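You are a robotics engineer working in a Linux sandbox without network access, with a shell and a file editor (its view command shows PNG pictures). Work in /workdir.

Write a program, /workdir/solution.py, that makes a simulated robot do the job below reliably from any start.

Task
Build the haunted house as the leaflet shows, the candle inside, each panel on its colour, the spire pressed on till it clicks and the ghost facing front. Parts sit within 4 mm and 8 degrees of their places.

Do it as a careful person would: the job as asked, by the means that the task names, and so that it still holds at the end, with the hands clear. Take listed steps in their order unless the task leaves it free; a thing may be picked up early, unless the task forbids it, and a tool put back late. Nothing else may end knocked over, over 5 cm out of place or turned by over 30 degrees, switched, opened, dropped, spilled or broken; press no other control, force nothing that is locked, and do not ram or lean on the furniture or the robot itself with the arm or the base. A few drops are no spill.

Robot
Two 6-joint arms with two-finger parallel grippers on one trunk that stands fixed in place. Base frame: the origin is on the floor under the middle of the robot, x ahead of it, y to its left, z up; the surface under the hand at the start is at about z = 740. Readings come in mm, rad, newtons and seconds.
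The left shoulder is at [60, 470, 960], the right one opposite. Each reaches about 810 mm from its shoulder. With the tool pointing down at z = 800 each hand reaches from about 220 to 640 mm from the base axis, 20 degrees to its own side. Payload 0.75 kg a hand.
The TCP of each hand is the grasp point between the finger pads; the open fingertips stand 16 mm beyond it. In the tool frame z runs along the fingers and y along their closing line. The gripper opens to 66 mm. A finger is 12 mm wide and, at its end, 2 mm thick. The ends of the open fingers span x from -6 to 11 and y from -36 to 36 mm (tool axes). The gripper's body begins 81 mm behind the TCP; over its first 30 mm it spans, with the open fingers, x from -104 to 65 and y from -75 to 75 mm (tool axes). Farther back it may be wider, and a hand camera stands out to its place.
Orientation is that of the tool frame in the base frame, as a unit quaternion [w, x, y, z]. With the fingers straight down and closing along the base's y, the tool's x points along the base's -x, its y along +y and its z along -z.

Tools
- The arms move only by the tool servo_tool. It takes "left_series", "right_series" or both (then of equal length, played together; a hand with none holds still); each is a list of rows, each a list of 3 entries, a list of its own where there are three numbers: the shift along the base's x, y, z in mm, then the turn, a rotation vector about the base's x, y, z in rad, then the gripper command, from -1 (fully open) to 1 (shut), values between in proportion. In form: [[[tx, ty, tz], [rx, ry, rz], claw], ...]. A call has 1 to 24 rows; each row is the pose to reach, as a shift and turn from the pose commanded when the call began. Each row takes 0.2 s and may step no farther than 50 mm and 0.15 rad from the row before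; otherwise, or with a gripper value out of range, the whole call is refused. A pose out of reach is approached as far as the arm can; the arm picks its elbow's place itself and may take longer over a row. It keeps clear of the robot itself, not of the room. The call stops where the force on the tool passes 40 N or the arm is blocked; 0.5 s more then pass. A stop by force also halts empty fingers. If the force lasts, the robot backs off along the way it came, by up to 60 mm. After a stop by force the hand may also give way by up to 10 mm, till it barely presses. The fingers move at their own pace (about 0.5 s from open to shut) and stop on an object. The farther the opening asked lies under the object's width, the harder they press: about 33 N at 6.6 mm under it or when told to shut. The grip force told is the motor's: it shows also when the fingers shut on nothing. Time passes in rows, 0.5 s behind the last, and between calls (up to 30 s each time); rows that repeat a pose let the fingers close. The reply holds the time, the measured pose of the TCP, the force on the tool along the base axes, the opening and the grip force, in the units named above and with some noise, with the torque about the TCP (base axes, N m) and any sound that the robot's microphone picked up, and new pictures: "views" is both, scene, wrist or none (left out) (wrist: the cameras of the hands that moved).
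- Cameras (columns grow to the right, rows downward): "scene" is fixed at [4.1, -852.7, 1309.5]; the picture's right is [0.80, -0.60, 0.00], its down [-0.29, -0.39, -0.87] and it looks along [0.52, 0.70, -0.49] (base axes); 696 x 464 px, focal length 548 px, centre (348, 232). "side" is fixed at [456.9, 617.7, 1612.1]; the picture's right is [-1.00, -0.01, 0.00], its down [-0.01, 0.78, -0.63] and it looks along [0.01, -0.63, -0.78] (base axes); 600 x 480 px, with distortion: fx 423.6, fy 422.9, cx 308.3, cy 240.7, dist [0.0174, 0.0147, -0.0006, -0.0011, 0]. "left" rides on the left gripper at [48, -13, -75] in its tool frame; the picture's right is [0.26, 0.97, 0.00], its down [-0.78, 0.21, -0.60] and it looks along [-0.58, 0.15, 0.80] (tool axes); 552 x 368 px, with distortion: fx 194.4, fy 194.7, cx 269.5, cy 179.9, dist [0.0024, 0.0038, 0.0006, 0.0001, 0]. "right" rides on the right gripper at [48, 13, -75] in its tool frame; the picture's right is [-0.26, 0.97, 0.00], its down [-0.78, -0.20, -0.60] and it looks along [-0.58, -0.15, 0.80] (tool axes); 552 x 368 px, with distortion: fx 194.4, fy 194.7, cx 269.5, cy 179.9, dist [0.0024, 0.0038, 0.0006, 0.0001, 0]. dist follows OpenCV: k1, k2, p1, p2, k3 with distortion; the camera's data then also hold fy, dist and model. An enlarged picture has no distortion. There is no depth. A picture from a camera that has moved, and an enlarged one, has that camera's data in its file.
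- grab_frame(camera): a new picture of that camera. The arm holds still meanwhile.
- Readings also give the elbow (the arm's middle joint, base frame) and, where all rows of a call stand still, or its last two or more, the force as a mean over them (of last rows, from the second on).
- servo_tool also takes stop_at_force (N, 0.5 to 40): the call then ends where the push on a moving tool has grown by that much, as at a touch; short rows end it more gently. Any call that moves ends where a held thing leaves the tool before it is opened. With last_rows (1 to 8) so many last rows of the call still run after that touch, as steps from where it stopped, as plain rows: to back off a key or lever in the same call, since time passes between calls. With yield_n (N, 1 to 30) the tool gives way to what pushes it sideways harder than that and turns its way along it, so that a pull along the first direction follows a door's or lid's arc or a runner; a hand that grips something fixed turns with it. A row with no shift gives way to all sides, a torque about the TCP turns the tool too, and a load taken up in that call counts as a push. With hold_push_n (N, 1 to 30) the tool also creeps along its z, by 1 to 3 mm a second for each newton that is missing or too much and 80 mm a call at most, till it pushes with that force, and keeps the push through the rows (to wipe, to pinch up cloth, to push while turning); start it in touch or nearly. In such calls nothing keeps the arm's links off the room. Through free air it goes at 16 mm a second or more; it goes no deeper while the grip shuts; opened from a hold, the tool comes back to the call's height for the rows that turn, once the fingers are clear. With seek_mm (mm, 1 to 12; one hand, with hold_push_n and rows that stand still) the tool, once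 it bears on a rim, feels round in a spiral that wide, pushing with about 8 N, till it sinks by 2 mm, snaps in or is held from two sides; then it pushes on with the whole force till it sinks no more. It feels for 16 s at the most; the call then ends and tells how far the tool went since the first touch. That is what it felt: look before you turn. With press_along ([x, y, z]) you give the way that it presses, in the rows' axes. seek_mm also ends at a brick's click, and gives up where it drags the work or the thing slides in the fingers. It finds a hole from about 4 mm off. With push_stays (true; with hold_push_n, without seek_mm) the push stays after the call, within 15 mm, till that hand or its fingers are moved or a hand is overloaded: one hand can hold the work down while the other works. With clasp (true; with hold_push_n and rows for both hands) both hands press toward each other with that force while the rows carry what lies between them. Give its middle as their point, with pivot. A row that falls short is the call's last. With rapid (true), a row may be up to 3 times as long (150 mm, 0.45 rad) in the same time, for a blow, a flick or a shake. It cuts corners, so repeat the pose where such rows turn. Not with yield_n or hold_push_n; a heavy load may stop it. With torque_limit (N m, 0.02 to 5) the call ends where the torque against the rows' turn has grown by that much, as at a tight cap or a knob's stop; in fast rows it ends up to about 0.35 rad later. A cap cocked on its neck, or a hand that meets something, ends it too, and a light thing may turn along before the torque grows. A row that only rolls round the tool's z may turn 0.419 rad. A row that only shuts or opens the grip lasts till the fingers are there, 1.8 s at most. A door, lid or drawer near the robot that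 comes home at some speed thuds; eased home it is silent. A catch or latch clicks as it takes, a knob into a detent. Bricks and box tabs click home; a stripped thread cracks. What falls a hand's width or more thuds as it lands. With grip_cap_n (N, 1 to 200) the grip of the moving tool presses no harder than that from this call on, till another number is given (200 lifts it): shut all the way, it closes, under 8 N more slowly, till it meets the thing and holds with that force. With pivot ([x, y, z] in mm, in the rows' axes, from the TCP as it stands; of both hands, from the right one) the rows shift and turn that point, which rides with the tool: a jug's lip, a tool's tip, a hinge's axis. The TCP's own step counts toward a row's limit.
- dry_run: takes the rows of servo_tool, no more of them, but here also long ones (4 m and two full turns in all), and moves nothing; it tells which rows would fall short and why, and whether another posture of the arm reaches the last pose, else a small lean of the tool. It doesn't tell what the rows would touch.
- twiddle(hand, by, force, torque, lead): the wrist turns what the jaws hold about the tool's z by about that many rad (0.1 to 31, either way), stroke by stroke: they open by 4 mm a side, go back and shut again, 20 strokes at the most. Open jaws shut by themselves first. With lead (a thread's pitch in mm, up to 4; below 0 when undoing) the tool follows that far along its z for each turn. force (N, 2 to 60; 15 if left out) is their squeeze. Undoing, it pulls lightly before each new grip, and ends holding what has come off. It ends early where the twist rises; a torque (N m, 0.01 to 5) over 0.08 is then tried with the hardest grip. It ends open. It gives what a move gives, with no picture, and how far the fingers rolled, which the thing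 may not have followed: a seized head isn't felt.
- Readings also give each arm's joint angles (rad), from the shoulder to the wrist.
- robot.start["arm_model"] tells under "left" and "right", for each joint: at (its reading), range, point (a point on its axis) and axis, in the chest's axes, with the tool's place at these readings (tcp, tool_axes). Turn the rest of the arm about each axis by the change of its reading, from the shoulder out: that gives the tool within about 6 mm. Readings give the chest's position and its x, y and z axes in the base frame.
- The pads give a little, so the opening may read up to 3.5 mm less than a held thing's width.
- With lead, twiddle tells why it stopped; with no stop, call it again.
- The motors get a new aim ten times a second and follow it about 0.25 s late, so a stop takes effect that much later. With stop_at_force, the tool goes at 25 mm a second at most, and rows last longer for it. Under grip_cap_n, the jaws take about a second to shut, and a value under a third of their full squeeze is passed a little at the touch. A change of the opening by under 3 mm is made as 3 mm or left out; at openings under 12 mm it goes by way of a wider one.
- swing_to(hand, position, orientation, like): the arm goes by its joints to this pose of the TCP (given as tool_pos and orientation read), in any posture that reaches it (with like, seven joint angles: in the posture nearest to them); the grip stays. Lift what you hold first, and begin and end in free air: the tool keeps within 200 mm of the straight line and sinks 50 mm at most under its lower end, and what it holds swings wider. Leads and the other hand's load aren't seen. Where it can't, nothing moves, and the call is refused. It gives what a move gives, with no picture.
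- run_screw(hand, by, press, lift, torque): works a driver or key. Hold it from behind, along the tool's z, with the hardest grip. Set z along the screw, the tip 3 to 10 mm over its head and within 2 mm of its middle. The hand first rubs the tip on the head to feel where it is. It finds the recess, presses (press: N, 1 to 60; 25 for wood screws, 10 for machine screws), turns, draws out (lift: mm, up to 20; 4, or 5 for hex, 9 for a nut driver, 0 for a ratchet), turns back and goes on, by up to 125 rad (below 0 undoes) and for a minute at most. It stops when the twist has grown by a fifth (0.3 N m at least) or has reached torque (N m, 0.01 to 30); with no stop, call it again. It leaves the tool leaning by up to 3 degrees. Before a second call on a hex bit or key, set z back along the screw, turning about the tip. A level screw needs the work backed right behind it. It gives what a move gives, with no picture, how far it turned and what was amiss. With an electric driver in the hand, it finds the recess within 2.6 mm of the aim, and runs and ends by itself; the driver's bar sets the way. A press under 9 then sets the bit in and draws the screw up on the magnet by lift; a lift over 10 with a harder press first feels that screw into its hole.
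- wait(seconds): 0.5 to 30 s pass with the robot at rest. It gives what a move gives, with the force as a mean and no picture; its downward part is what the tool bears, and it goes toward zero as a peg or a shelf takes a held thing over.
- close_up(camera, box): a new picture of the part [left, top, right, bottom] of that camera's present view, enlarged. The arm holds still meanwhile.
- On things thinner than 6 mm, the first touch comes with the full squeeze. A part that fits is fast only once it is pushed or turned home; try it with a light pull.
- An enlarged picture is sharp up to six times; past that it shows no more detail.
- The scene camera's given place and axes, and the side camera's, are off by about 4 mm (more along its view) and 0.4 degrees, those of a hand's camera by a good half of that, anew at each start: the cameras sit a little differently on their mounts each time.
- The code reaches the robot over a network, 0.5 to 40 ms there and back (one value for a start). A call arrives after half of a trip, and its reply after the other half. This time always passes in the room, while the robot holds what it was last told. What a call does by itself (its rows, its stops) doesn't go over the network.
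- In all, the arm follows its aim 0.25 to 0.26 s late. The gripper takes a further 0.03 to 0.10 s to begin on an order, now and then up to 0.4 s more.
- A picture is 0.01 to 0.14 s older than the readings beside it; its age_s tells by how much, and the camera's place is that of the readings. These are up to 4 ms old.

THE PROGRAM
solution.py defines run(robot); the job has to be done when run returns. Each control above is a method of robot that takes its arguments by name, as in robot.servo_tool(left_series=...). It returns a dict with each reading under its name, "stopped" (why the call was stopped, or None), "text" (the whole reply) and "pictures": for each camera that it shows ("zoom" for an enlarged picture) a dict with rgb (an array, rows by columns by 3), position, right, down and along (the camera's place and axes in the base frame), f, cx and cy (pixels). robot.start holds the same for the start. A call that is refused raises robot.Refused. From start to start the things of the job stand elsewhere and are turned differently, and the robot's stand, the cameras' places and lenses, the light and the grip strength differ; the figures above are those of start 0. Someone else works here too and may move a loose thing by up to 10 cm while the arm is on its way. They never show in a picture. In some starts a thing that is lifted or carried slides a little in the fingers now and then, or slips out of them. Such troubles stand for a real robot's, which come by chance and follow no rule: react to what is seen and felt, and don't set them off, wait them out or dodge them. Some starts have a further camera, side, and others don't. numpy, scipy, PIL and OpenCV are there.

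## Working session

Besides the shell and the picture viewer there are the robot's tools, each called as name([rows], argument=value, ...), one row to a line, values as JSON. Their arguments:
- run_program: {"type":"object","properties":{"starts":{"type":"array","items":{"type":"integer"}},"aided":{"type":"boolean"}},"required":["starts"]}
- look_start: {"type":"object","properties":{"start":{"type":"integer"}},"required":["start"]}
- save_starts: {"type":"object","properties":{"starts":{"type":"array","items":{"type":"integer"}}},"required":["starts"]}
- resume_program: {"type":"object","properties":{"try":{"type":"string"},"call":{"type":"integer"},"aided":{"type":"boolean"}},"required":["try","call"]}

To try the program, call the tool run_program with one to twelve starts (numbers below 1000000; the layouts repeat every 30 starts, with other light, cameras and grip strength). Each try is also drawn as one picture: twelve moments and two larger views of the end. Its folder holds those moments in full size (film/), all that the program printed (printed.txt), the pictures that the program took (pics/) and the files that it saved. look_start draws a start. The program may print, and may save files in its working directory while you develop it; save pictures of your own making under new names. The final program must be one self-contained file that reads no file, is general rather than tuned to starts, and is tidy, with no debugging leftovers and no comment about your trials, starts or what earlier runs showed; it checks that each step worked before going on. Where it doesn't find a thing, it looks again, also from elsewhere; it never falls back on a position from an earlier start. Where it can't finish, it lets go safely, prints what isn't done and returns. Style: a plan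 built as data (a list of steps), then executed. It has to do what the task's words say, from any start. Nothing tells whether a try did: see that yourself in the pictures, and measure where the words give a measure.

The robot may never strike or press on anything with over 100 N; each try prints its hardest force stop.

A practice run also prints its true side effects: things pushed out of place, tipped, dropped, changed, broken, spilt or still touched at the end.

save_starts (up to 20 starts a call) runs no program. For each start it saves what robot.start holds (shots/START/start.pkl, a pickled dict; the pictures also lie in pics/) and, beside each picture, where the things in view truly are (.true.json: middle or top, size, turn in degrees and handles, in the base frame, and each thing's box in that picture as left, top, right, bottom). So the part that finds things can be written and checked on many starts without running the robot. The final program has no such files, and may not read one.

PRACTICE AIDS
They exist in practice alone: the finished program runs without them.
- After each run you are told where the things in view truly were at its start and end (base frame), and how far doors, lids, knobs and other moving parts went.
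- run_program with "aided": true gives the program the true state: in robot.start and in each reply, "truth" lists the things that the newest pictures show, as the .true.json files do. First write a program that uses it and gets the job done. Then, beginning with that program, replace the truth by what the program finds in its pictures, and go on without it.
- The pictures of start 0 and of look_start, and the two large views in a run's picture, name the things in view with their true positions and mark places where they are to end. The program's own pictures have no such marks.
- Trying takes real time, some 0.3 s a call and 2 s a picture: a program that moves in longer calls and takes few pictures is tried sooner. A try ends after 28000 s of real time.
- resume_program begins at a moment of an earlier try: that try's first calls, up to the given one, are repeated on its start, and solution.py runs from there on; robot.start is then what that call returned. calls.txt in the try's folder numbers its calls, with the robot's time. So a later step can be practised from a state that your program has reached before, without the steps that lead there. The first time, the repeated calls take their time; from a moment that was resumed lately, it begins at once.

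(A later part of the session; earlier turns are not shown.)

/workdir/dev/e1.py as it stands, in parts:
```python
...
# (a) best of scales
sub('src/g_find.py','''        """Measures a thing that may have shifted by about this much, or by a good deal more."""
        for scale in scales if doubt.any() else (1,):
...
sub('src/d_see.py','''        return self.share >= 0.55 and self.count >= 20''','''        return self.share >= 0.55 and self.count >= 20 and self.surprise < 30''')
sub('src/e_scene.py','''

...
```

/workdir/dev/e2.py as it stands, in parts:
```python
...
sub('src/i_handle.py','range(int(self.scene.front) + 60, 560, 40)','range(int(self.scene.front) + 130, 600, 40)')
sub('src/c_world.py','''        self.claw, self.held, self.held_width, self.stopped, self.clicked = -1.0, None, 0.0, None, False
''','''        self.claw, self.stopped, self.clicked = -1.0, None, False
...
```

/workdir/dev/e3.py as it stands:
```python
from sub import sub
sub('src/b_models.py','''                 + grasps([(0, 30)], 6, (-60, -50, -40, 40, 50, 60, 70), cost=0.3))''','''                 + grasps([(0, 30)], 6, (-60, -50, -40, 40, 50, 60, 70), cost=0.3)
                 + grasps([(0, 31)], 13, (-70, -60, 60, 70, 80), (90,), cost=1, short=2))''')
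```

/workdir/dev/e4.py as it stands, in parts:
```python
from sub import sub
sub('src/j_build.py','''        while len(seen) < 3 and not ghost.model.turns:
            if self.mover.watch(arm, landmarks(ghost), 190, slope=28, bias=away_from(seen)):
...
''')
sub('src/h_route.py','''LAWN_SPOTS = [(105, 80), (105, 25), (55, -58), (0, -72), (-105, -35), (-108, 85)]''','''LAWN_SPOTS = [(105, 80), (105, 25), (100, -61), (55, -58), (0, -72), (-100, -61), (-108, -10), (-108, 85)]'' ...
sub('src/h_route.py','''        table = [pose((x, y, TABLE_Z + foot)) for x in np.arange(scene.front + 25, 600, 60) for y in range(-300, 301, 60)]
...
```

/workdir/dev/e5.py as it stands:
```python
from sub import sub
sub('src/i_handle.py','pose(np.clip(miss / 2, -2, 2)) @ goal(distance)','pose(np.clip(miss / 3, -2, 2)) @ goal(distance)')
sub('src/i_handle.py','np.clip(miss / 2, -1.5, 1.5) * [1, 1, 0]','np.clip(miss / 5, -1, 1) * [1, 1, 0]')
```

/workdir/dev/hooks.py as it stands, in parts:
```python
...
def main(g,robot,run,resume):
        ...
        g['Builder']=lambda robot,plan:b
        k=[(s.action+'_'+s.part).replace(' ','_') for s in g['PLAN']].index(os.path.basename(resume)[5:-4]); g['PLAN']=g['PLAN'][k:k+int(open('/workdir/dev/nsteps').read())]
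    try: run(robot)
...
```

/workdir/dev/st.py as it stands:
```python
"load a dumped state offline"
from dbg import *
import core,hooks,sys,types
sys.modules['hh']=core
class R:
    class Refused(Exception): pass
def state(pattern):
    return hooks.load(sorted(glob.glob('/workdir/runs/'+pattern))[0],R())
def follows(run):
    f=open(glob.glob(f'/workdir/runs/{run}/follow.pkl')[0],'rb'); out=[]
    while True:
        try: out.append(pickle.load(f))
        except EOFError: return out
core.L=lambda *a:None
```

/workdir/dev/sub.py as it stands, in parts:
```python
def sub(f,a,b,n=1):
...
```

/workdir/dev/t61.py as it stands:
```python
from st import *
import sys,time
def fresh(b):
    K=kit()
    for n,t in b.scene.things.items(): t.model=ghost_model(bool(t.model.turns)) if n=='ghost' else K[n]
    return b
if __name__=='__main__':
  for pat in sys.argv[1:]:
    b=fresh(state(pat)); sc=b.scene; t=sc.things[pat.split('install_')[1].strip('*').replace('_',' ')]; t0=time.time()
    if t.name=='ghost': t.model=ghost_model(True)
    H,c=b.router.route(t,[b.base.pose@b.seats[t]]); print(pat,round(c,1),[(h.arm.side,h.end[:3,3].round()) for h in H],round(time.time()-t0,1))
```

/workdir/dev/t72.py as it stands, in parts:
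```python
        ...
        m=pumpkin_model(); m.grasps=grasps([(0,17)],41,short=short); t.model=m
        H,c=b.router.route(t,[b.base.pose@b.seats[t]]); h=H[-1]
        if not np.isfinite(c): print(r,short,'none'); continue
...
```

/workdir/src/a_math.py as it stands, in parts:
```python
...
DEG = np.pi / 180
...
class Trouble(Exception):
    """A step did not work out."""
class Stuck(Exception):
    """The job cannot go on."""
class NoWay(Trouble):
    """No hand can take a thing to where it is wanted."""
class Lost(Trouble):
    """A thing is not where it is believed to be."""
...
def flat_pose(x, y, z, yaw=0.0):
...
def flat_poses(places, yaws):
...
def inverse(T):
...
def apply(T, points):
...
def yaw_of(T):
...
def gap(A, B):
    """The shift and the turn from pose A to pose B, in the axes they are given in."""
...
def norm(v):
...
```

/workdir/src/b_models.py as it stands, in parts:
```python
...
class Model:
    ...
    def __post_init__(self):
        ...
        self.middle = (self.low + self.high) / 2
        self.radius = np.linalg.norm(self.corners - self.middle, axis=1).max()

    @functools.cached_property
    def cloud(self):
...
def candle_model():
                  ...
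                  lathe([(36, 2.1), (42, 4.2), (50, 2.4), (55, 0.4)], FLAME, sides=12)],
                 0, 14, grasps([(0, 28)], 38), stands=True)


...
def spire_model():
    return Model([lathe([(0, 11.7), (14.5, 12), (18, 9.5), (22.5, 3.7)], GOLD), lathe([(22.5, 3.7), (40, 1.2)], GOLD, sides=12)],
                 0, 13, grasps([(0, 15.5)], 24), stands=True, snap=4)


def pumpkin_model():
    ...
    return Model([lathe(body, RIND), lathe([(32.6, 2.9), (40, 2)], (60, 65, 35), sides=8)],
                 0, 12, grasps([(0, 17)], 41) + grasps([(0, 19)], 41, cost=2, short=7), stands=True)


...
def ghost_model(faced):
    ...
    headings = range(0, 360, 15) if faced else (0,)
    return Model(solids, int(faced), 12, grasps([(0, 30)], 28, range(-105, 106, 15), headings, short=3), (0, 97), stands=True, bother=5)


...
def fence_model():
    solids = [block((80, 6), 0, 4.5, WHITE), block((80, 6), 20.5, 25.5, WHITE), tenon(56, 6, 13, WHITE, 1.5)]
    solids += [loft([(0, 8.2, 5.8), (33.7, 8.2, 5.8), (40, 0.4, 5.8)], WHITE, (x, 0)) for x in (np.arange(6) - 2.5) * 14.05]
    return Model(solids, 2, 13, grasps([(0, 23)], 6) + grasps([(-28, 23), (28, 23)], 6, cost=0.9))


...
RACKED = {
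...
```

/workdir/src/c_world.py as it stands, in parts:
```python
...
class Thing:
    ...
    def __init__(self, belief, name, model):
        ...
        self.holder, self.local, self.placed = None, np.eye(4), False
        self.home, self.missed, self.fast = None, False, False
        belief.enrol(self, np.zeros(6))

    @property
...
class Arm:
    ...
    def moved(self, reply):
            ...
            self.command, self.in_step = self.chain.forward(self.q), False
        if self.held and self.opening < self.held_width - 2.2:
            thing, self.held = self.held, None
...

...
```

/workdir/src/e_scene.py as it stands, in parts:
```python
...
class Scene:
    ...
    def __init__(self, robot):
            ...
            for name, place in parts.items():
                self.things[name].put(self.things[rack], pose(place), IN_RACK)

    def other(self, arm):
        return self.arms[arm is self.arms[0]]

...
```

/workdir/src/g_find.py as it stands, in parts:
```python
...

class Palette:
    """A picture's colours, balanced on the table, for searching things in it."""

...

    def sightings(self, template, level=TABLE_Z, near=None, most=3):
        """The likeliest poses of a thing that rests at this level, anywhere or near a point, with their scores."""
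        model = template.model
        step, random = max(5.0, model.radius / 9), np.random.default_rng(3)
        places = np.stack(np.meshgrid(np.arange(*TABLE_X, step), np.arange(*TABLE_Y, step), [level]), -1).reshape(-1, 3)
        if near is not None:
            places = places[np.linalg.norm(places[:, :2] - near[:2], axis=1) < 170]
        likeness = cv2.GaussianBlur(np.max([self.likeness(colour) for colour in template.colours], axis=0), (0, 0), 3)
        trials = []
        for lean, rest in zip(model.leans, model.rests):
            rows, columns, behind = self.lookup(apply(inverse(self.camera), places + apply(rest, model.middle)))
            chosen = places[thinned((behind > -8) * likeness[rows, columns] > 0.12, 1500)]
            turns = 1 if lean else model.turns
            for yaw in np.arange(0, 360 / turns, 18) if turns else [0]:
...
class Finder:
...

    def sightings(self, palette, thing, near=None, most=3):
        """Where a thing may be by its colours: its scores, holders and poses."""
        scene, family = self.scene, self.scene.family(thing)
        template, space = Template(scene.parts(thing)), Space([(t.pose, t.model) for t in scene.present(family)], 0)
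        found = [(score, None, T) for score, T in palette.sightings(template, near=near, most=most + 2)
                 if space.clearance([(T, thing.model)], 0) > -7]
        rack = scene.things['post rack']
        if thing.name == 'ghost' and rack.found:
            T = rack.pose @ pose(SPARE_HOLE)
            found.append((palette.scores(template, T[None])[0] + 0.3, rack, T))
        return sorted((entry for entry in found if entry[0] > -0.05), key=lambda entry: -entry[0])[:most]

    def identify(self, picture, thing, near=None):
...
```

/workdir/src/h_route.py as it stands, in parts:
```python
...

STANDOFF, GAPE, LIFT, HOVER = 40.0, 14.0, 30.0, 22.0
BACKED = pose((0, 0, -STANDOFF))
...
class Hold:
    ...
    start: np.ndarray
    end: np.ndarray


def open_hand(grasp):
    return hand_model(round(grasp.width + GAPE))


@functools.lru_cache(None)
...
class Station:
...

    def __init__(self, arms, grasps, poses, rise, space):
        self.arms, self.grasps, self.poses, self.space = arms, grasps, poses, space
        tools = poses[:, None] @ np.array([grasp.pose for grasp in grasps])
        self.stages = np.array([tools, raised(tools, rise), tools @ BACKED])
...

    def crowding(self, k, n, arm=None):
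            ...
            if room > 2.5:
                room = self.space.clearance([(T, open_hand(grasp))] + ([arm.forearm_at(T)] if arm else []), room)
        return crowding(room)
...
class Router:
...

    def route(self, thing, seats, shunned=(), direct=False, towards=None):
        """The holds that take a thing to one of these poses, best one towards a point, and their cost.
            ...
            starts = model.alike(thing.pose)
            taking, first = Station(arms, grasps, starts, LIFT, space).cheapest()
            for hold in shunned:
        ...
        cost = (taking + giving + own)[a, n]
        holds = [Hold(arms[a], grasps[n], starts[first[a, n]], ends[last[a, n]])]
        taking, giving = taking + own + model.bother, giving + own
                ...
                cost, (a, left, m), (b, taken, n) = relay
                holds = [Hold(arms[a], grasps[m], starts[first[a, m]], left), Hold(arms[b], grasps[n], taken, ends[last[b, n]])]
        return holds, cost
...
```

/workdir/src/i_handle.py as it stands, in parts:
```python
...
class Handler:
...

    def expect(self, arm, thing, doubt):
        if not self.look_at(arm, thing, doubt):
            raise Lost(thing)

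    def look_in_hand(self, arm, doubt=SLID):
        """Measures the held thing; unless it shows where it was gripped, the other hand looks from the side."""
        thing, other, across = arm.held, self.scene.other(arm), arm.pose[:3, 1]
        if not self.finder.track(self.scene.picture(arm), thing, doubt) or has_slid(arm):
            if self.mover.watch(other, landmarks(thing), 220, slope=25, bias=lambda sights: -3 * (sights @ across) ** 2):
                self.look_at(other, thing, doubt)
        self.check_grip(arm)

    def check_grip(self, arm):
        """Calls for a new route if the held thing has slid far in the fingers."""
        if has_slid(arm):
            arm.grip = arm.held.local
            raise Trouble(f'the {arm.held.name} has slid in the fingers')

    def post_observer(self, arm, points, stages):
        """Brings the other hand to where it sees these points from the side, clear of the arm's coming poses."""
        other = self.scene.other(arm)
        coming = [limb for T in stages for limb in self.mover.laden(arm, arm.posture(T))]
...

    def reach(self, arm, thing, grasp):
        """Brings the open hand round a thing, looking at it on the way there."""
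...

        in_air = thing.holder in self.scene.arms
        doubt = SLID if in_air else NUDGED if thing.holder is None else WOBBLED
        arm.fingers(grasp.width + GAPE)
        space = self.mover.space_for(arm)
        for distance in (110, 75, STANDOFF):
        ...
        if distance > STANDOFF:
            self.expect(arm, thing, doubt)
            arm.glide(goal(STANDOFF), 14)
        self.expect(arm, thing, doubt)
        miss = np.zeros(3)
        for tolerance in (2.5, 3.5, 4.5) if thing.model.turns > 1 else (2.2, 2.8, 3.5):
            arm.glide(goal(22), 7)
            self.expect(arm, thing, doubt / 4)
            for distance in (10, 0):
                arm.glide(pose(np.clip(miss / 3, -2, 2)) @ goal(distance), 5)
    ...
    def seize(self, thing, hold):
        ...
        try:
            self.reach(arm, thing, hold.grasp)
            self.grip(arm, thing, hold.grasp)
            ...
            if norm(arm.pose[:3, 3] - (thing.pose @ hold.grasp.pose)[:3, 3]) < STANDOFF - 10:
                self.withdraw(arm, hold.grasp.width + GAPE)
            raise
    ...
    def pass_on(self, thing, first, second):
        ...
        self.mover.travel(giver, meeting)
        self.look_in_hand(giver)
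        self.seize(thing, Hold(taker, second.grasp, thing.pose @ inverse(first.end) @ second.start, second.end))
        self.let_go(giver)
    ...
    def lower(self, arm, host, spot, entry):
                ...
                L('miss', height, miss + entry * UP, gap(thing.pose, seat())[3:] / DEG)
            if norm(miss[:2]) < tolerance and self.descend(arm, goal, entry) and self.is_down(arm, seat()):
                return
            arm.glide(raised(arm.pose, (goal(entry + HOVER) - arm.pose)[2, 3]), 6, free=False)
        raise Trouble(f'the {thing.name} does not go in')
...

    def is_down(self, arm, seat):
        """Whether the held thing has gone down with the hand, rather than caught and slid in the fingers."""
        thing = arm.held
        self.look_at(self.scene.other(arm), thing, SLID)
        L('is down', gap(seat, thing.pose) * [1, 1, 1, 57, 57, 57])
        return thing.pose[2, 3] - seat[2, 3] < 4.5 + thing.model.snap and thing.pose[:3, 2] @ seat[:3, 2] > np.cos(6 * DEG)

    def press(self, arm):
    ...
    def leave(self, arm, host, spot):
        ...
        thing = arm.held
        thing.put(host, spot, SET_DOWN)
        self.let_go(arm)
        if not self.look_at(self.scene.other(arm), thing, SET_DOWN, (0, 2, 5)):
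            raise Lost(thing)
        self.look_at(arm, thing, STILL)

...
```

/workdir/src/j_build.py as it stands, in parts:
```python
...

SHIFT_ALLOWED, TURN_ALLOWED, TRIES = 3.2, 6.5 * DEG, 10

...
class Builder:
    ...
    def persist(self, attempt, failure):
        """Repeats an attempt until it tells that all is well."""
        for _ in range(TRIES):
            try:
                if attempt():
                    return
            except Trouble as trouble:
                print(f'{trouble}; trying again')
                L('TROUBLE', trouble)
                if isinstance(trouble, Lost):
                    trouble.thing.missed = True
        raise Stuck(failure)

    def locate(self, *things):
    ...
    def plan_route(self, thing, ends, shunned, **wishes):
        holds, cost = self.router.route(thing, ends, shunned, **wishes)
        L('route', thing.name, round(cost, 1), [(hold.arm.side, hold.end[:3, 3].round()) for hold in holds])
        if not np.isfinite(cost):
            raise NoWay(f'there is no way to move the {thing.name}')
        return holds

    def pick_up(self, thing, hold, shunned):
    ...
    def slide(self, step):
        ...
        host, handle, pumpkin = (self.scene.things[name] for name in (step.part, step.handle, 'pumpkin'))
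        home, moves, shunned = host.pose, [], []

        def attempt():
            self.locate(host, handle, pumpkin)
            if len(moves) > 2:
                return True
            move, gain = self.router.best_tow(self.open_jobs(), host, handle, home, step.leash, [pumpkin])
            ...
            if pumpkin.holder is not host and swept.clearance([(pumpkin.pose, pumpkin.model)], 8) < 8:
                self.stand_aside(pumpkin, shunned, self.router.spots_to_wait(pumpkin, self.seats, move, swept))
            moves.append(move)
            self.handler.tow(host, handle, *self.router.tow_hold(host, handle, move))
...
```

```bash
cd /workdir; cat > /tmp/ed1.py <<'E'
import sys; sys.path.insert(0,'/workdir/dev')
from sub import sub
# models
sub('src/b_models.py',"""    solids = [block((80, 6), 0, 4.5, WHITE), block((80, 6), 20.5, 25.5, WHITE), tenon(56, 6, 13, WHITE, 1.5)]
    solids += [loft([(0, 8.2, 5.8), (33.7, 8.2, 5.8), (40, 0.4, 5.8)], WHITE, (x, 0)) for x in (np.arange(6) - 2.5) * 14.05]
    return Model(solids, 2, 13, grasps([(0, 23)], 6) + grasps([(-28, 23), (28, 23)], 6, cost=0.9))""",
"""    solids = [block((80, 6), 0, 5, WHITE), block((80, 6), 20.7, 25.7, WHITE), tenon(56, 6, 13, WHITE, 1.5)]
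    solids += [loft([(0, 8.2, 5.8), (33.3, 8.2, 5.8), (39.5, 0.4, 5.8)], WHITE, (x, 0)) for x in (np.arange(6) - 2.5) * 14.05]
    return Model(solids, 2, 13, grasps([(0, 23)], 6) + grasps([(-14, 23), (14, 23)], 6, cost=0.35)
                 + grasps([(-28, 23), (28, 23)], 6, cost=0.9))""")
sub('src/b_models.py',"0, 12, grasps([(0, 17)], 41) + grasps([(0, 19)], 41, cost=2, short=7), stands=True)",
"0, 12, grasps([(0, 17)], 41, short=2) + grasps([(0, 18)], 41, cost=4, short=7), (0, 90), stands=True)")
sub('src/b_models.py',"0, 14, grasps([(0, 28)], 38), stands=True)","0, 14, grasps([(0, 28)], 38), (0, 90), stands=True)")
sub('src/b_models.py',"0, 13, grasps([(0, 15.5)], 24), stands=True, snap=4)","0, 13, grasps([(0, 15.5)], 24), (0, 90), stands=True, snap=4)")
sub('src/b_models.py',"""        self.radius = np.linalg.norm(self.corners - self.middle, axis=1).max()
""","""        self.radius = np.linalg.norm(self.corners - self.middle, axis=1).max()
        self.foot = self.corners[self.corners[:, 2] < self.low[2] + 0.5]
""")
# slipping
sub('src/c_world.py',"if self.held and self.opening < self.held_width - 2.2:","if self.held and (self.opening < 1 or 'left the tool' in (self.stopped or '')):")
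# finding
sub('src/g_find.py',"""    def sightings(self, template, level=TABLE_Z, near=None, most=3):
        \"\"\"The likeliest poses of a thing that rests at this level, anywhere or near a point, with their scores.\"\"\"
        model = template.model
        step, random = max(5.0, model.radius / 9), np.random.default_rng(3)
        places = np.stack(np.meshgrid(np.arange(*TABLE_X, step), np.arange(*TABLE_Y, step), [level]), -1).reshape(-1, 3)
        if near is not None:
            places = places[np.linalg.norm(places[:, :2] - near[:2], axis=1) < 170]
        likeness = cv2.GaussianBlur(np.max([self.likeness(colour) for colour in template.colours], axis=0), (0, 0), 3)
        trials = []
        for lean, rest in zip(model.leans, model.rests):
""","""    def sightings(self, template, places, rests, most):
        \"\"\"The likeliest poses of a thing that rests in one of these ways on one of these places, with their scores.\"\"\"
        model = template.model
        step, random = search_step(model), np.random.default_rng(3)
        likeness = cv2.GaussianBlur(np.max([self.likeness(colour) for colour in template.colours], axis=0), (0, 0), 3)
        trials = []
        for rest in rests:
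""")
sub('src/g_find.py',"turns = 1 if lean else model.turns","turns = model.turns if rest[2, 2] > 0.99 else 1")
sub('src/g_find.py',"""class Palette:
""","""def search_step(model):
    return max(5.0, model.radius / 9)


class Palette:
""")
sub('src/g_find.py',"""    def sightings(self, palette, thing, near=None, most=3):
        \"\"\"Where a thing may be by its colours: its scores, holders and poses.\"\"\"
        scene, family = self.scene, self.scene.family(thing)
        template, space = Template(scene.parts(thing)), Space([(t.pose, t.model) for t in scene.present(family)], 0)
        found = [(score, None, T) for score, T in palette.sightings(template, near=near, most=most + 2)
                 if space.clearance([(T, thing.model)], 0) > -7]
        rack = scene.things['post rack']
        if thing.name == 'ghost' and rack.found:
            T = rack.pose @ pose(SPARE_HOLE)
            found.append((palette.scores(template, T[None])[0] + 0.3, rack, T))
        return sorted((entry for entry in found if entry[0] > -0.05), key=lambda entry: -entry[0])[:most]
""","""    def places(self, thing, near):
        \"\"\"Points where a thing may rest: on the table, or on top of a board if it may have fallen there.\"\"\"
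        step = search_step(thing.model)
        places = np.stack(np.meshgrid(np.arange(*TABLE_X, step), np.arange(*TABLE_Y, step), [TABLE_Z]), -1).reshape(-1, 3)
        for board in map(self.scene.things.get, ['base', *RACKED]) if thing.home else ():
            top = board.model.solids[0]
            places[(np.abs(apply(inverse(board.pose), places) - top.middle) < top.half)[:, :2].all(1), 2] = board.pose[2, 3]
        return places if near is None else places[np.linalg.norm(places[:, :2] - near[:2], axis=1) < 170]

    def sightings(self, palette, thing, near=None):
        \"\"\"Where a thing may be by its colours: its scores, holders and poses.\"\"\"
        scene, model, rack = self.scene, thing.model, self.scene.things['post rack']
        template = Template(scene.parts(thing))
        space = Space([(other.pose, other.model) for other in scene.present(scene.family(thing))], 0)
        found = []
        for rest in model.rests if thing.home or thing.name == 'ghost' else model.rests[:1]:
            found += [(score, None, T) for score, T in palette.sightings(template, self.places(thing, near), [rest], 5)
                      if score > -0.05 and space.clearance([(T, model)], 0) > -7][:3]
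        if thing.name == 'ghost' and rack.found:
            T = rack.pose @ pose(SPARE_HOLE)
            found.append((palette.scores(template, T[None])[0] + 0.3, rack, T))
        return [entry for entry in found if entry[0] > -0.05]
""")
E
python /tmp/ed1.py; cat dev/sub.py; grep -n "def sightings" -A32 src/g_find.py | head -40; ls dev/*.py | tr '\n' ' '; grep -l "sightings" dev/*.py
```

```text
def sub(f,a,b,n=1):
    f='/workdir/'+f; s=open(f).read(); assert s.count(a)>=1,(f,a); open(f,'w').write(s.replace(a,b) if n==0 else s.replace(a,b,n))
104:    def sightings(self, template, places, rests, most):
105-        """The likeliest poses of a thing that rests in one of these ways on one of these places, with their scores."""
106-        model = template.model
107-        step, random = search_step(model), np.random.default_rng(3)
108-        likeness = cv2.GaussianBlur(np.max([self.likeness(colour) for colour in template.colours], axis=0), (0, 0), 3)
109-        trials = []
110-        for rest in rests:
111-            rows, columns, behind = self.lookup(apply(inverse(self.camera), places + apply(rest, model.middle)))
112-            chosen = places[thinned((behind > -8) * likeness[rows, columns] > 0.12, 1500)]
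113-            turns = model.turns if rest[2, 2] > 0.99 else 1
114-            for yaw in np.arange(0, 360 / turns, 18) if turns else [0]:
115-                trials.append(flat_poses(chosen, np.full(len(chosen), yaw * DEG)) @ rest)
116-        trials = np.concatenate(trials)
117-        if not len(trials):
118-            return []
119-        scores = np.concatenate([self.scores(template, trials[k:k + 2000]) for k in range(0, len(trials), 2000)])
120-        found = []
121-        while len(found) < 2 * most and scores.max() > -0.15:
122-            T = trials[scores.argmax()]
123-            apart = np.linalg.norm(trials[:, :3, 3] - T[:3, 3], axis=1) / model.radius
124-            scores[apart + np.linalg.norm(trials[:, :3, :3] - T[:3, :3], axis=(1, 2)) / 2 < 0.9] = -1
125-            for size in (0.7, 0.4, 0.2, 0.1):
126-                noise = random.normal(size=(80, 3)) * size * (np.arange(80) > 0)[:, None]
127-                middle = apply(T, model.middle)
128-                nearby = flat_poses(middle + noise * [step, step, 0], noise[:, 2] * 15 * DEG) @ pose(-middle) @ T
129-                rated = self.scores(template, nearby)
130-                T = nearby[rated.argmax()]
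131-            found.append((rated.max(), T))
132-        found.sort(key=lambda entry: -entry[0])
133-        return [(score, T) for k, (score, T) in enumerate(found)
134-                if not any(norm((T - other)[:3, 3]) < 0.4 * model.radius and np.allclose(T[:3, :3], other[:3, :3], atol=0.4)
135-                           for _, other in found[:k])][:most]
136-
--
226:    def sightings(self, palette, thing, near=None):
227-        """Where a thing may be by its colours: its scores, holders and poses."""
228-        scene, model, rack = self.scene, thing.model, self.scene.things['post rack']
229-        template = Template(scene.parts(thing))
230-        space = Space([(other.pose, other.model) for other in scene.present(scene.family(thing))], 0)
231-        found = []
dev/build.py dev/core.py dev/dbg.py dev/e1.py dev/e2.py dev/e3.py dev/e4.py dev/e5.py dev/exp_full.py dev/fake.py dev/fol.py dev/hooks.py dev/inhand.py dev/lay.py dev/mont.py dev/off.py dev/opt.py dev/plot.py dev/rect.py dev/refit.py dev/shares.py dev/slides.py dev/st.py dev/sub.py dev/t1.py dev/t10.py dev/t11.py dev/t12.py dev/t13.py dev/t14.py dev/t15.py dev/t16.py dev/t17.py dev/t18.py dev/t19.py dev/t2.py dev/t20.py dev/t21.py dev/t22.py dev/t23.py dev/t24.py dev/t25.py dev/t26.py dev/t27.py dev/t27x.py dev/t28.py dev/t29.py dev/t3.py dev/t30.py dev/t31.py dev/t32.py dev/t33.py dev/t34.py dev/t35.py dev/t36.py dev/t37.py dev/t38.py dev/t39.py dev/t4.py dev/t40.py dev/t41.py dev/t42.py dev/t43.py dev/t44.py dev/t45.py dev/t46.py dev/t47.py dev/t48.py dev/t49.py dev/t5.py dev/t50.py dev/t51.py dev/t52.py dev/t53.py dev/t54.py dev/t55.py dev/t56.py dev/t57.py dev/t58.py dev/t59.py dev/t6.py dev/t60.py dev/t61.py dev/t62.py dev/t63.py dev/t64.py dev/t65.py dev/t66.py dev/t67.py dev/t68.py dev/t69.py dev/t7.py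 dev/t70.py dev/t71.py dev/t72.py dev/t73.py dev/t8.py dev/t9.py dev/xl.py dev/t19.py
dev/t20.py
dev/t21.py
dev/t22.py
dev/t45.py
dev/t49.py
```

```bash
cd /workdir; cat > /tmp/ed2.py <<'E'
import sys; sys.path.insert(0,'/workdir/dev')
from sub import sub
sub('src/g_find.py',"""    def sightings(self, template, places, rests, most):
        \"\"\"The likeliest poses of a thing that rests in one of these ways on one of these places, with their scores.\"\"\"
        model = template.model
        step, random = search_step(model), np.random.default_rng(3)
        likeness = cv2.GaussianBlur(np.max([self.likeness(colour) for colour in template.colours], axis=0), (0, 0), 3)
        trials = []
        for rest in rests:
            rows, columns, behind = self.lookup(apply(inverse(self.camera), places + apply(rest, model.middle)))
            chosen = places[thinned((behind > -8) * likeness[rows, columns] > 0.12, 1500)]
            turns = model.turns if rest[2, 2] > 0.99 else 1
            for yaw in np.arange(0, 360 / turns, 18) if turns else [0]:
                trials.append(flat_poses(chosen, np.full(len(chosen), yaw * DEG)) @ rest)
        trials = np.concatenate(trials)
        if not len(trials):
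            return []
""","""    def sightings(self, template, places, rest, most=5):
        \"\"\"The likeliest poses of a thing that rests in this way on one of these places, with their scores.\"\"\"
        model = template.model
        step, random = search_step(model), np.random.default_rng(3)
        likeness = cv2.GaussianBlur(np.max([self.likeness(colour) for colour in template.colours], axis=0), (0, 0), 3)
        rows, columns, behind = self.lookup(apply(inverse(self.camera), places + apply(rest, model.middle)))
        chosen = places[thinned((behind > -8) * likeness[rows, columns] > 0.12, 1500)]
        if not len(chosen):
            return []
        turns = model.turns if rest[2, 2] > 0.99 else 1
        yaws = np.arange(0, 360 / turns, 18) if turns else [0]
        trials = np.concatenate([flat_poses(chosen, np.full(len(chosen), yaw * DEG)) @ rest for yaw in yaws])
""")
sub('src/g_find.py',"""        scene, model, rack = self.scene, thing.model, self.scene.things['post rack']
        template = Template(scene.parts(thing))
        space = Space([(other.pose, other.model) for other in scene.present(scene.family(thing))], 0)
        found = []
        for rest in model.rests if thing.home or thing.name == 'ghost' else model.rests[:1]:
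            found += [(score, None, T) for score, T in palette.sightings(template, self.places(thing, near), [rest], 5)
                      if score > -0.05 and space.clearance([(T, model)], 0) > -7][:3]
        if thing.name == 'ghost' and rack.found:
            T = rack.pose @ pose(SPARE_HOLE)
            found.append((palette.scores(template, T[None])[0] + 0.3, rack, T))
        return [entry for entry in found if entry[0] > -0.05]
""","""        scene, model, template = self.scene, thing.model, Template(self.scene.parts(thing))
        space = Space([(other.pose, other.model) for other in scene.present(scene.family(thing))], 0)
        found = [(palette.scores(template, host.pose @ spot[None])[0] + 0.3, host, host.pose @ spot)
                 for host, spot in thing.haunts.items() if host.found]
        for rest in model.rests if thing.home or thing.name == 'ghost' else model.rests[:1]:
            found += [(score, None, T) for score, T in palette.sightings(template, self.places(thing, near), rest)
                      if space.clearance([(T, model)], 0) > -7][:3]
        return [entry for entry in found if entry[0] > -0.05]
""")
sub('src/c_world.py',"        self.home, self.missed, self.fast = None, False, False\n","""        self.home, self.missed, self.fast = None, False, False
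        self.haunts = {}    # by host, a spot in which it may sit
""")
sub('src/e_scene.py',"""                self.things[name].put(self.things[rack], pose(place), IN_RACK)
""","""                self.things[name].put(self.things[rack], pose(place), IN_RACK)
                self.things[name].haunts[self.things[rack]] = pose(place)
        self.things['ghost'].haunts[self.things['post rack']] = pose(SPARE_HOLE)
""")
# handling
sub('src/i_handle.py',"""    def look_in_hand(self, arm, doubt=SLID):
        \"\"\"Measures the held thing; unless it shows where it was gripped, the other hand looks from the side.\"\"\"
        thing, other, across = arm.held, self.scene.other(arm), arm.pose[:3, 1]
        if not self.finder.track(self.scene.picture(arm), thing, doubt) or has_slid(arm):
            if self.mover.watch(other, landmarks(thing), 220, slope=25, bias=lambda sights: -3 * (sights @ across) ** 2):
                self.look_at(other, thing, doubt)
        self.check_grip(arm)
""","""    def look_in_hand(self, arm, doubt=SLID):
        \"\"\"Measures the held thing; unless it shows where it was gripped, the other hand looks too.\"\"\"
        if not self.finder.track(self.scene.picture(arm), arm.held, doubt, (1, 4)) or has_slid(arm):
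            self.look_from_aside(arm, doubt)
        self.check_grip(arm)

    def look_from_aside(self, arm, doubt):
        \"\"\"Measures the held thing with the other hand's camera, across the fingers; True if it shows.\"\"\"
        other, across, seen = self.scene.other(arm), arm.pose[:3, 1], []
        for slope in (25, 45):
            if self.mover.watch(other, landmarks(arm.held), 220, slope=slope,
                                bias=lambda sights: away_from(seen)(sights) - 3 * (sights @ across) ** 2):
                if self.look_at(other, arm.held, doubt):
                    return True
            seen.append(self.finder.sight(other, arm.held))
        return False
""")
sub('src/i_handle.py',"""        in_air = thing.holder in self.scene.arms
        doubt = SLID if in_air else NUDGED if thing.holder is None else WOBBLED
        arm.fingers(grasp.width + GAPE)
""","""        def look(share):
            if in_air:
                self.look_at(arm, thing, STILL)
            elif not self.look_at(arm, thing, share * (NUDGED if thing.holder is None else WOBBLED)):
                raise Lost(thing)

        in_air = thing.holder in self.scene.arms
        arm.fingers(grasp.width + gape)
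""")
sub('src/i_handle.py',"    def reach(self, arm, thing, grasp):","    def reach(self, arm, thing, grasp, gape):")
sub('src/i_handle.py',"""            self.expect(arm, thing, doubt)
            arm.glide(goal(STANDOFF), 14)
        self.expect(arm, thing, doubt)
""","""            look(1)
            arm.glide(goal(STANDOFF), 14)
        look(1)
""")
sub('src/i_handle.py',"            self.expect(arm, thing, doubt / 4)\n","            look(0.25)\n")
sub('src/i_handle.py',"""    def expect(self, arm, thing, doubt):
        if not self.look_at(arm, thing, doubt):
            raise Lost(thing)

""","")
sub('src/i_handle.py',"self.reach(arm, thing, hold.grasp)","self.reach(arm, thing, hold.grasp, hold.gape)")
sub('src/i_handle.py',"self.withdraw(arm, hold.grasp.width + GAPE)","self.withdraw(arm, hold.grasp.width + hold.gape)")
sub('src/i_handle.py',"""        self.look_in_hand(giver)
        self.seize(""","""        if not self.look_from_aside(giver, SLID) and not self.look_at(giver, thing, SLID):
            raise Trouble(f'the {thing.name} does not show in the hand')
        self.check_grip(giver)
        self.seize(""")
sub('src/i_handle.py',"""            if norm(miss[:2]) < tolerance and self.descend(arm, goal, entry) and self.is_down(arm, seat()):
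                return
""","""            if norm(miss[:2]) < tolerance:
                if self.descend(arm, goal, entry) and self.is_down(arm, seat(), entry):
                    return
                miss = 2 * (apply(seat(), foot) - apply(thing.pose, foot))
""")
sub('src/i_handle.py',"""    def is_down(self, arm, seat):
        \"\"\"Whether the held thing has gone down with the hand, rather than caught and slid in the fingers.\"\"\"
        thing = arm.held
        self.look_at(self.scene.other(arm), thing, SLID)
        L('is down', gap(seat, thing.pose) * [1, 1, 1, 57, 57, 57])
        return thing.pose[2, 3] - seat[2, 3] < 4.5 + thing.model.snap and thing.pose[:3, 2] @ seat[:3, 2] > np.cos(6 * DEG)
""","""    def is_down(self, arm, seat, entry):
        \"\"\"Whether the held thing may be let go: all its foot is in the hole, or it stands over its foot.\"\"\"
        model = arm.held.model
        self.look_at(self.scene.other(arm), arm.held, SLID)
        L('is down', gap(seat, arm.held.pose) * [1, 1, 1, 57, 57, 57])
        off = inverse(seat) @ arm.held.pose
        foot = apply(off, model.foot)
        steady = norm((apply(off, model.middle) - foot.mean(0))[:2]) < 0.6 * model.foot[:, 0].max()
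        return foot[:, 2].max() - model.low[2] < np.clip(entry - 1.5, 4.5, 11.5) and bool(entry or steady)
""")
sub('src/i_handle.py',"""        thing.put(host, spot, SET_DOWN)
        self.let_go(arm)
""","""        thing.put(host, spot, SET_DOWN)
        if host:
            thing.haunts[host] = spot
        self.let_go(arm)
""")
# routes
sub('src/h_route.py',"STANDOFF, GAPE, LIFT, HOVER = 40.0, 14.0, 30.0, 22.0","STANDOFF, LIFT, HOVER = 40.0, 30.0, 22.0\nGAPE, NARROW_GAPE = 14.0, 6.0")
sub('src/h_route.py',"""    end: np.ndarray


def open_hand(grasp):
    return hand_model(round(grasp.width + GAPE))
""","""    end: np.ndarray
    gape: float = GAPE      # how much wider than the thing the fingers are as they come round it


def open_hand(grasp, gape=GAPE):
    return hand_model(round(grasp.width + gape))
""")
sub('src/h_route.py',"""    def __init__(self, arms, grasps, poses, rise, space):
        self.arms, self.grasps, self.poses, self.space = arms, grasps, poses, space
""","""    def __init__(self, arms, grasps, poses, rise, space, gape=GAPE):
        self.arms, self.grasps, self.poses, self.space, self.gape = arms, grasps, poses, space, gape
""")
sub('src/h_route.py',"room = self.space.clearance([(T, open_hand(grasp))] + ([arm.forearm_at(T)] if arm else []), room)","room = self.space.clearance([(T, open_hand(grasp, self.gape))] + ([arm.forearm_at(T)] if arm else []), room)")
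sub('src/h_route.py',"def route(self, thing, seats, shunned=(), direct=False, towards=None):","def route(self, thing, seats, shunned, gape, direct=False, towards=None):")
sub('src/h_route.py',"Station(arms, grasps, starts, LIFT, space).cheapest()","Station(arms, grasps, starts, LIFT, space, gape).cheapest()")
sub('src/h_route.py',"starts[first[a, n]], ends[last[a, n]])]","starts[first[a, n]], ends[last[a, n]], gape)]")
sub('src/h_route.py',"""                holds = [Hold(arms[a], grasps[m], starts[first[a, m]], left), Hold(arms[b], grasps[n], taken, ends[last[b, n]])]""",
"""                holds = [Hold(arms[a], grasps[m], starts[first[a, m]], left, gape),
                         Hold(arms[b], grasps[n], taken, ends[last[b, n]])]""")
sub('src/j_build.py',"""        holds, cost = self.router.route(thing, ends, shunned, **wishes)
        L('route', thing.name, round(cost, 1), [(hold.arm.side, hold.end[:3, 3].round()) for hold in holds])
        if not np.isfinite(cost):
            raise NoWay(f'there is no way to move the {thing.name}')
        return holds
""","""        for gape in (GAPE, NARROW_GAPE):
            holds, cost = self.router.route(thing, ends, shunned, gape, **wishes)
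            L('route', thing.name, round(cost, 1), gape, [(hold.arm.side, hold.end[:3, 3].round(), inverse(hold.grasp.pose)[:3, 3].round()) for hold in holds])
            if np.isfinite(cost):
                return holds
        raise NoWay(thing)
""")
E
python /tmp/ed2.py; grep -n "class Trouble" -A22 src/a_math.py; sed -i 's/inverse(hold.grasp.pose)\[:3, 3\].round())/apply(hold.grasp.pose, PAD).round())/' src/j_build.py
```

```text
22:class Trouble(Exception):
23-    """A step did not work out."""
24-
25-
26-class Stuck(Exception):
27-    """The job cannot go on."""
28-
29-
30-class NoWay(Trouble):
31-    """No hand can take a thing to where it is wanted."""
32-
33-
34-class Lost(Trouble):
35-    """A thing is not where it is believed to be."""
36-
37-    def __init__(self, thing):
38-        super().__init__(f'the {thing.name} is not where it was')
39-        self.thing = thing
40-
41-
42-# ---------------------------------------------------------------- poses
43-
44-def rot_x(a):
```

```bash
cd /workdir; cat > /tmp/ed3.py <<'E'
import sys; sys.path.insert(0,'/workdir/dev')
from sub import sub
sub('src/a_math.py','''class Trouble(Exception):
    """A step did not work out."""
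''','''class Trouble(Exception):
    """A step did not work out; the thing that it names, if any, has to be looked for again."""

    def __init__(self, text, thing=None):
        super().__init__(text)
        self.thing = thing
''')
sub('src/a_math.py','''    """No hand can take a thing to where it is wanted."""
''','''    """No hand can take a thing to where it is wanted."""

    def __init__(self, thing):
        super().__init__(f'there is no way to move the {thing.name}', thing)
''')
sub('src/a_math.py','''        super().__init__(f'the {thing.name} is not where it was')
        self.thing = thing
''','''        super().__init__(f'the {thing.name} is not where it was', thing)
''')
sub('src/j_build.py','''        """Repeats an attempt until it tells that all is well."""
        for _ in range(TRIES):
            try:
                if attempt():
                    return
            except Trouble as trouble:
                print(f'{trouble}; trying again')
                L('TROUBLE', trouble)
                if isinstance(trouble, Lost):
                    trouble.thing.missed = True
        raise Stuck(failure)
''','''        """Repeats an attempt until it tells that all is well; a held thing that keeps giving trouble is taken anew."""
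        troubles = 0
        for _ in range(TRIES):
            try:
                for arm in self.scene.arms:
                    if troubles > 3 and arm.held and len(arm.held.model.leans) > 1:
                        troubles = 0
                        self.put_away(arm)
                if attempt():
                    return
            except Trouble as trouble:
                print(f'{trouble}; trying again')
                L('TROUBLE', trouble)
                troubles += 1
                if trouble.thing:
                    trouble.thing.missed = True
        raise Stuck(failure)
''')
sub('src/j_build.py',"3.2, 6.5 * DEG, 10","3.2, 6.5 * DEG, 12")
sub('src/j_build.py','''        home, moves, shunned = host.pose, [], []

        def attempt():
            self.locate(host, handle, pumpkin)
            if len(moves) > 2:
''','''        home, moves, shunned, spots = host.pose, [], [], []

        def attempt():
            self.locate(host, handle, pumpkin)
            if pumpkin.holder in self.scene.arms:
                self.stand_aside(pumpkin, shunned, spots)
            if len(moves) > 2:
''')
sub('src/j_build.py','''                self.stand_aside(pumpkin, shunned, self.router.spots_to_wait(pumpkin, self.seats, move, swept))
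''','''                spots[:] = self.router.spots_to_wait(pumpkin, self.seats, move, swept)
                self.stand_aside(pumpkin, shunned, spots)
''')
E
python /tmp/ed3.py; sed -i 's/b.router.route(t,\[b.base.pose@b.seats\[t\]\])/b.router.route(t,[b.base.pose@b.seats[t]],[],GAPE)/' dev/t61.py dev/t71.py dev/t72.py; grep -n "route(" dev/off.py dev/t24.py
cd dev; cat > t74.py <<'E'
from t61 import *
b=fresh(state('027_start135/state/*install_ghost.pkl')); sc=b.scene; g=sc.things['ghost']; g.model=ghost_model(True); pk=sc.things['pumpkin']
print(b.base.pose[:3,3],yaw_of(b.base.pose)/DEG)
for x in (527,520,513):
  for roll in (0,50):
    rest=g.model.rests[1]
    T=flat_pose(x,10,TABLE_Z,-5*DEG)@rest@flat_pose(0,0,0,roll*DEG); g.put(None,T,spread(1,1,1,1)); 
    for gape in (GAPE,NARROW_GAPE):
        t0=time.time(); H,c=b.router.route(g,[b.base.pose@b.seats[g]],[],gape); print(x,roll,T[:3,2],gape,round(c,1),[(h.arm.side,h.end[:3,3].round()) for h in H],round(time.time()-t0,1),flush=True)
E
timeout 500 python t74.py
```

```text
dev/off.py:26:            t0=time.time(); H,c=ro.route(t,[base.pose@seat]); out.append((n,c,''.join(h.arm.side[0] for h in H),time.time()-t0))
dev/t24.py:6:    c=ro.route(th['candle'],[base.pose@jobs[0][1]])[1]; th['candle'].put(base,jobs[0][1],spread(1,1,1,1)); o=f'{s:2d} c{c:.1f} fr{sc.front:.0f}'
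[382.85  10.01 771.88] 84.8240687571488
527 0 [-0.09 -0.99 -0.12] 14.0 inf [('left', array([418., 113., 772.]))] 0.5
527 0 [-0.09 -0.99 -0.12] 6.0 inf [('left', array([418., 113., 772.]))] 0.4
527 50 [-0.09 -0.99 -0.12] 14.0 inf [('left', array([418., 113., 772.]))] 0.4
527 50 [-0.09 -0.99 -0.12] 6.0 inf [('left', array([418., 113., 772.]))] 0.3
520 0 [-0.09 -0.99 -0.12] 14.0 inf [('left', array([418., 113., 772.]))] 0.4
520 0 [-0.09 -0.99 -0.12] 6.0 inf [('left', array([418., 113., 772.]))] 0.4
520 50 [-0.09 -0.99 -0.12] 14.0 inf [('left', array([418., 113., 772.]))] 0.4
520 50 [-0.09 -0.99 -0.12] 6.0 inf [('left', array([418., 113., 772.]))] 0.4
513 0 [-0.09 -0.99 -0.12] 14.0 inf [('left', array([418., 113., 772.]))] 0.5
513 0 [-0.09 -0.99 -0.12] 6.0 inf [('left', array([418., 113., 772.]))] 0.4
513 50 [-0.09 -0.99 -0.12] 14.0 inf [('left', array([418., 113., 772.]))] 0.4
513 50 [-0.09 -0.99 -0.12] 6.0 inf [('left', array([418., 113., 772.]))] 0.4
```

```bash
cd /workdir; cat > /tmp/ed4.py <<'E'
import sys; sys.path.insert(0,'/workdir/dev')
from sub import sub
sub('src/b_models.py',"""    return Model(solids, int(faced), 12, grasps([(0, 30)], 28, range(-105, 106, 15), headings, short=3), (0, 97), stands=True, bother=5)""",
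"""    return Model(solids, int(faced), 12, grasps([(0, 30)], 28, range(-105, 106, 15), headings, short=3)
                 + grasps([(0, 40)], 30, (-140, -125, 125, 140), headings, cost=2, short=3), (0, 97), stands=True, bother=5)""")
sub('src/h_route.py','''    def route(self, thing''','''    def clearings(self, thing):
        """Poses in which a thing, tipped as it is now, could rest on the table far from all else."""
        corners = apply(thing.pose, thing.model.corners)
        tipped = pose(-np.r_[corners.mean(0)[:2], corners[:, 2].min()]) @ thing.pose
        space = Space([(other.pose, other.model) for other in self.scene.present([thing])], 0, self.scene.back)
        spots = [flat_pose(x, y, TABLE_Z, yaw * DEG) @ tipped for x in np.arange(self.scene.front + 90, 560, 45)
                 for y in range(-450, 451, 45) for yaw in range(0, 360, 60)]
        rooms = np.array([space.clearance([(T, thing.model)], 80) for T in spots])
        return [T for T, room in zip(spots, rooms) if room > rooms.max() - 15]

    def route(self, thing''')
E
python /tmp/ed4.py; cd dev; cat > t74.py <<'E'
from t61 import *
b=fresh(state('027_start135/state/*install_ghost.pkl')); sc=b.scene; g=sc.things['ghost']; g.model=ghost_model(True); pk=sc.things['pumpkin']
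seat=b.base.pose@b.seats[g]; rng=np.random.default_rng(0)
def rt(ends,**k):
    for gape in (GAPE,NARROW_GAPE):
        H,c=b.router.route(g,ends,[],gape,**k)
        if np.isfinite(c): break
    return H,c,gape
cases=[(527,10,-5),(520,10,-5),(527,10,175)]+[(531+rng.uniform(-10,70),-30+rng.uniform(-90,90),rng.uniform(0,360)) for _ in range(14)]
for x,y,yaw in cases:
    T=flat_pose(x,y,TABLE_Z,yaw*DEG)@g.model.rests[1]@flat_pose(0,0,0,rng.uniform(0,6)); g.put(None,T,spread(1,1,1,1))
    room=Space([(o.pose,o.model) for o in sc.present([g])],0).clearance([(T,g.model)],50)
    if room<0: continue
    t0=time.time(); H,c,gape=rt([seat]); o='seat %.1f'%c
    if not np.isfinite(c):
        H,c,gape=rt(b.router.free_spots(g),direct=True,towards=seat[:3,3]); o+=' stand %.1f'%c
    if not np.isfinite(c):
        H,c,gape=rt(b.router.clearings(g),direct=True); o+=' clearing %.1f'%c
        if np.isfinite(c):
            g.put(None,H[0].end,spread(1,1,1,1)); o+=' %s then %.1f'%(H[0].end[:3,3].round(),rt([seat])[1])
    print(int(x),int(y),int(yaw),'room',int(room),o,gape,round(time.time()-t0),flush=True)
E
timeout 570 python t74.py
```

```text
527 10 -5 room 15 seat inf stand inf clearing inf 6.0 40
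520 10 -5 room 9 seat inf stand inf clearing inf 6.0 42
527 10 175 room 14 seat inf stand inf clearing inf 6.0 40
571 -71 14 room 50 seat inf stand inf clearing inf 6.0 41
522 26 328 room 5 seat inf stand inf clearing inf 6.0 39
569 11 195 room 50 seat 7.4 14.0 1
595 26 0 room 50 seat inf stand inf clearing inf 6.0 42
589 -113 262 room 50 seat inf stand 5.3 14.0 17
535 35 194 room 19 seat inf stand inf clearing inf 6.0 37
544 -43 10 room 27 seat 11.4 14.0 1
530 0 232 room 8 seat inf stand inf clearing inf 6.0 37
570 -50 358 room 50 seat 10.3 14.0 1
599 3 234 room 50 seat 8.9 6.0 2
576 -49 48 room 50 seat inf stand inf clearing inf 6.0 35
578 -25 111 room 50 seat inf stand inf clearing inf 6.0 33
559 40 336 room 34 seat inf stand inf clearing inf 6.0 32
549 -17 115 room 19 seat inf stand inf clearing inf 6.0 33
```

```bash
cd /workdir; for r in runs/02[5-7]_*; do s=${r:14:3}; echo "L$((s%30)) $s $(grep 'route ghost' $r/log.txt | head -3 | sed 's/.*route ghost//; s/array//g; s/[][(),'"'"']//g; s/\. / /g; s/  */ /g' | tr '\n' '|' | cut -c1-150) $(grep -c 'TROUBLE the ghost is not' $r/log.txt)"; done | sort -V; grep "is not where it was" runs/02[3-7]_*/log.txt | grep "candle\|ceiling\|roof\|pumpkin" | cut -c6-90 | head -20
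```

```text
L1 91  7.9 right 371 180 752 left 439 32 772.| 0.3 left 440 32 772.| 0
L2 92  0.1 right 325 -59 772.| 0
L4 94  10
L4 124  inf left 428 146 772.| 6.7 right 430 -63 784.| inf left 429 145 772.| 0
L5 125  0
L6 96  0.2 right 384 -161 772.| 0
L6 126  0.2 right 389 -161 772.| 0
L7 97  6.4 right 273 -180 752 left 466 108 772.| 1.2 left 466 108 772.| 0.2 left 467 107 772.| 0
L7 127  6.4 right 275 -180 752 left 466 107 772.| 1.2 left 467 107 772.| 0
L8 98  1.5 right 497 -43 772.| 0
L8 128  1.9 right 482 -35 772.| 0
L9 99  0
L9 129  7.3 right 603 -300 752 right 265 68 772.| 2.2 right 265 68 772.| 0
L10 100  2.2 right 324 90 772.| 0
L10 130  4.0 right 322 94 772.| 0
L11 131  2.7 right 473 -49 772.| 0
L12 102  0.2 right 386 -80 772.| 0
L12 132  0.2 right 372 -63 772.| 0
L13 103  0.2 right 319 -62 772.| 0
L13 133  0.2 right 334 -62 772.| 0
L14 104  6.4 right 276 -60 752 left 270 146 772.| 1.1 left 270 147 772.| 0
L14 134  0
L15 105  7.3 right 581 0 752 left 416 114 772.| 1.3 left 415 114 772.| 0
L15 135  6.5 right 531 -30 752 left 418 113 772.| 1.3 left 418 114 772.| inf left 418 114 772.| 1
L16 106  0.2 right 336 -44 772.| 0
L18 108  0.1 right 306 -58 772.| 0
L19 109  1.0 right 490 -53 772.| 0
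L21 111  0.2 right 320 -42 772.| 0.4 right 320 -42 772.| 1
L22 112  6.5 right 562 -30 752 left 385 149 772.| 0.9 left 385 148 772.| 0
L23 113  1.2 right 465 -27 772.| 0
L24 114  2.0 right 452 -2 772.| 0
L25 115  2.9 right 249 47 772.| 2.9 right 245 82 784.| 2.5 right 249 46 772.| 1
L27 117  3.0 right 457 50 772.| 0
L28 118  0.1 right 396 -37 772.| 0
L28 148  0.1 right 400 -49 772.| 0
L29 119  inf left 370 124 772.| 4.9 right 430 -77 784.| 6.6 right 563 30 752 left 371 124 772.| 0
023_start1/log.txt: 188 TROUBLE the candle is not where it was
023_start11/log.txt:1023 TROUBLE the ceiling is not where it was
023_start12/log.txt: 208 TROUBLE the candle is not where it was
023_start15/log.txt:1009 TROUBLE the ceiling is not where it was
023_start6/log.txt:1255 TROUBLE the ceiling is not where it was
024_start64/log.txt:1410 TROUBLE the pumpkin is not where it was
025_start94/log.txt: 370 TROUBLE the pumpkin is not where it was
026_start111/log.txt: 262 TROUBLE the candle is not where it was
026_start111/log.txt:1325 TROUBLE the pumpkin is not where it was
026_start111/log.txt:1353 TROUBLE the pumpkin is not where it was
026_start112/log.txt:1287 TROUBLE the pumpkin is not where it was
026_start115/log.txt:1040 TROUBLE the roof is not where it was
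026_start124/log.txt:1149 TROUBLE the ceiling is not where it was
027_start134/log.txt:1465 TROUBLE the pumpkin is not where it was
```

```bash
cd /workdir/dev; cat > t75.py <<'E'
from t61 import *
b=fresh(state('027_start135/state/*install_ghost.pkl')); sc=b.scene; g=sc.things['ghost']; g.model=ghost_model(True)
G=fitting_grasps(g.model); print(len(G),len(g.model.grasps),sum(x.cost>1.9 for x in G))
for x,y,yaw in [(527,10,-5),(527,10,175),(571,-71,14),(559,40,336),(576,-49,48),(549,-17,115)]:
    T=flat_pose(x,y,TABLE_Z,yaw*DEG)@g.model.rests[1]; g.put(None,T,spread(1,1,1,1))
    st=Station(sc.arms,G,g.model.alike(T),LIFT,sc.space(but=[g]),NARROW_GAPE); c,_=st.cheapest()
    print(x,y,yaw,'strain min',st.strain.min((1,2)),'finite',np.isfinite(st.strain).sum((1,2)),'cost',c.min(1))
    for a in (0,1):
      n=st.strain[a,0].argmin()
      if np.isfinite(st.strain[a,0,n]):
        S=st.stages[0,0,n]; print('   ',a,S[:3,2],S[:3,1],[(round(float(sc.space(but=[g]).clearance([(S,Model([s]))],30)),1)) for s in open_hand(G[n],6).solids])
E
timeout 570 python t75.py
```

```text
456 456 96
527 10 -5 strain min [0.08 0.13] finite [26 36] cost [inf inf]
    0 [ 0.47 -0.2  -0.86] [ 0.86 -0.14  0.5 ] [-7.4, 16.9, 6.9, 19.4, 3.4, -0.2]
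    1 [ 0.71  0.02 -0.7 ] [-0.7   0.15 -0.7 ] [21.5, -11.0, -10.7, -11.6, 2.2, -31.6]
527 10 175 strain min [0.02 0.15] finite [47 15] cost [inf inf]
    0 [ 0.49 -0.15 -0.86] [ 0.87 -0.01  0.5 ] [-7.8, 16.9, 4.1, 20.0, 7.3, -1.9]
    1 [ 0.7   0.11 -0.71] [-0.71 -0.02 -0.7 ] [21.7, -10.3, -9.2, -2.5, -3.9, -32.2]
571 -71 14 strain min [ inf 0.12] finite [ 0 40] cost [ inf 3.15]
    1 [ 0.7  -0.   -0.71] [-0.71 -0.09 -0.7 ] [21.8, -3.5, -10.0, 22.8, 26.6, -8.5]
559 40 336 strain min [0.1  0.67] finite [28 14] cost [inf inf]
    0 [ 0.18 -0.61 -0.77] [-0.77  0.41 -0.5 ] [15.3, -3.6, 1.6, 30.0, 14.7, 30.0]
    1 [ 0.79  0.27 -0.55] [-0.61  0.37 -0.7 ] [20.5, -11.1, -13.7, -11.0, 11.3, -30.8]
576 -49 48 strain min [ inf 0.16] finite [ 0 27] cost [inf inf]
    1 [ 0.2   0.74 -0.65] [0.54 0.47 0.7 ] [-4.3, 20.9, 10.4, 26.5, 30.0, 30.0]
549 -17 115 strain min [0.29 0.24] finite [16 16] cost [inf inf]
    0 [ 0.22 -0.68 -0.7 ] [-0.38  0.6  -0.7 ] [21.5, -3.8, -3.8, 15.6, 30.0, 30.0]
    1 [ 0.69  0.14 -0.71] [-0.44  0.86 -0.26] [9.7, -1.8, 10.6, -13.8, 30.0, -14.8]
```

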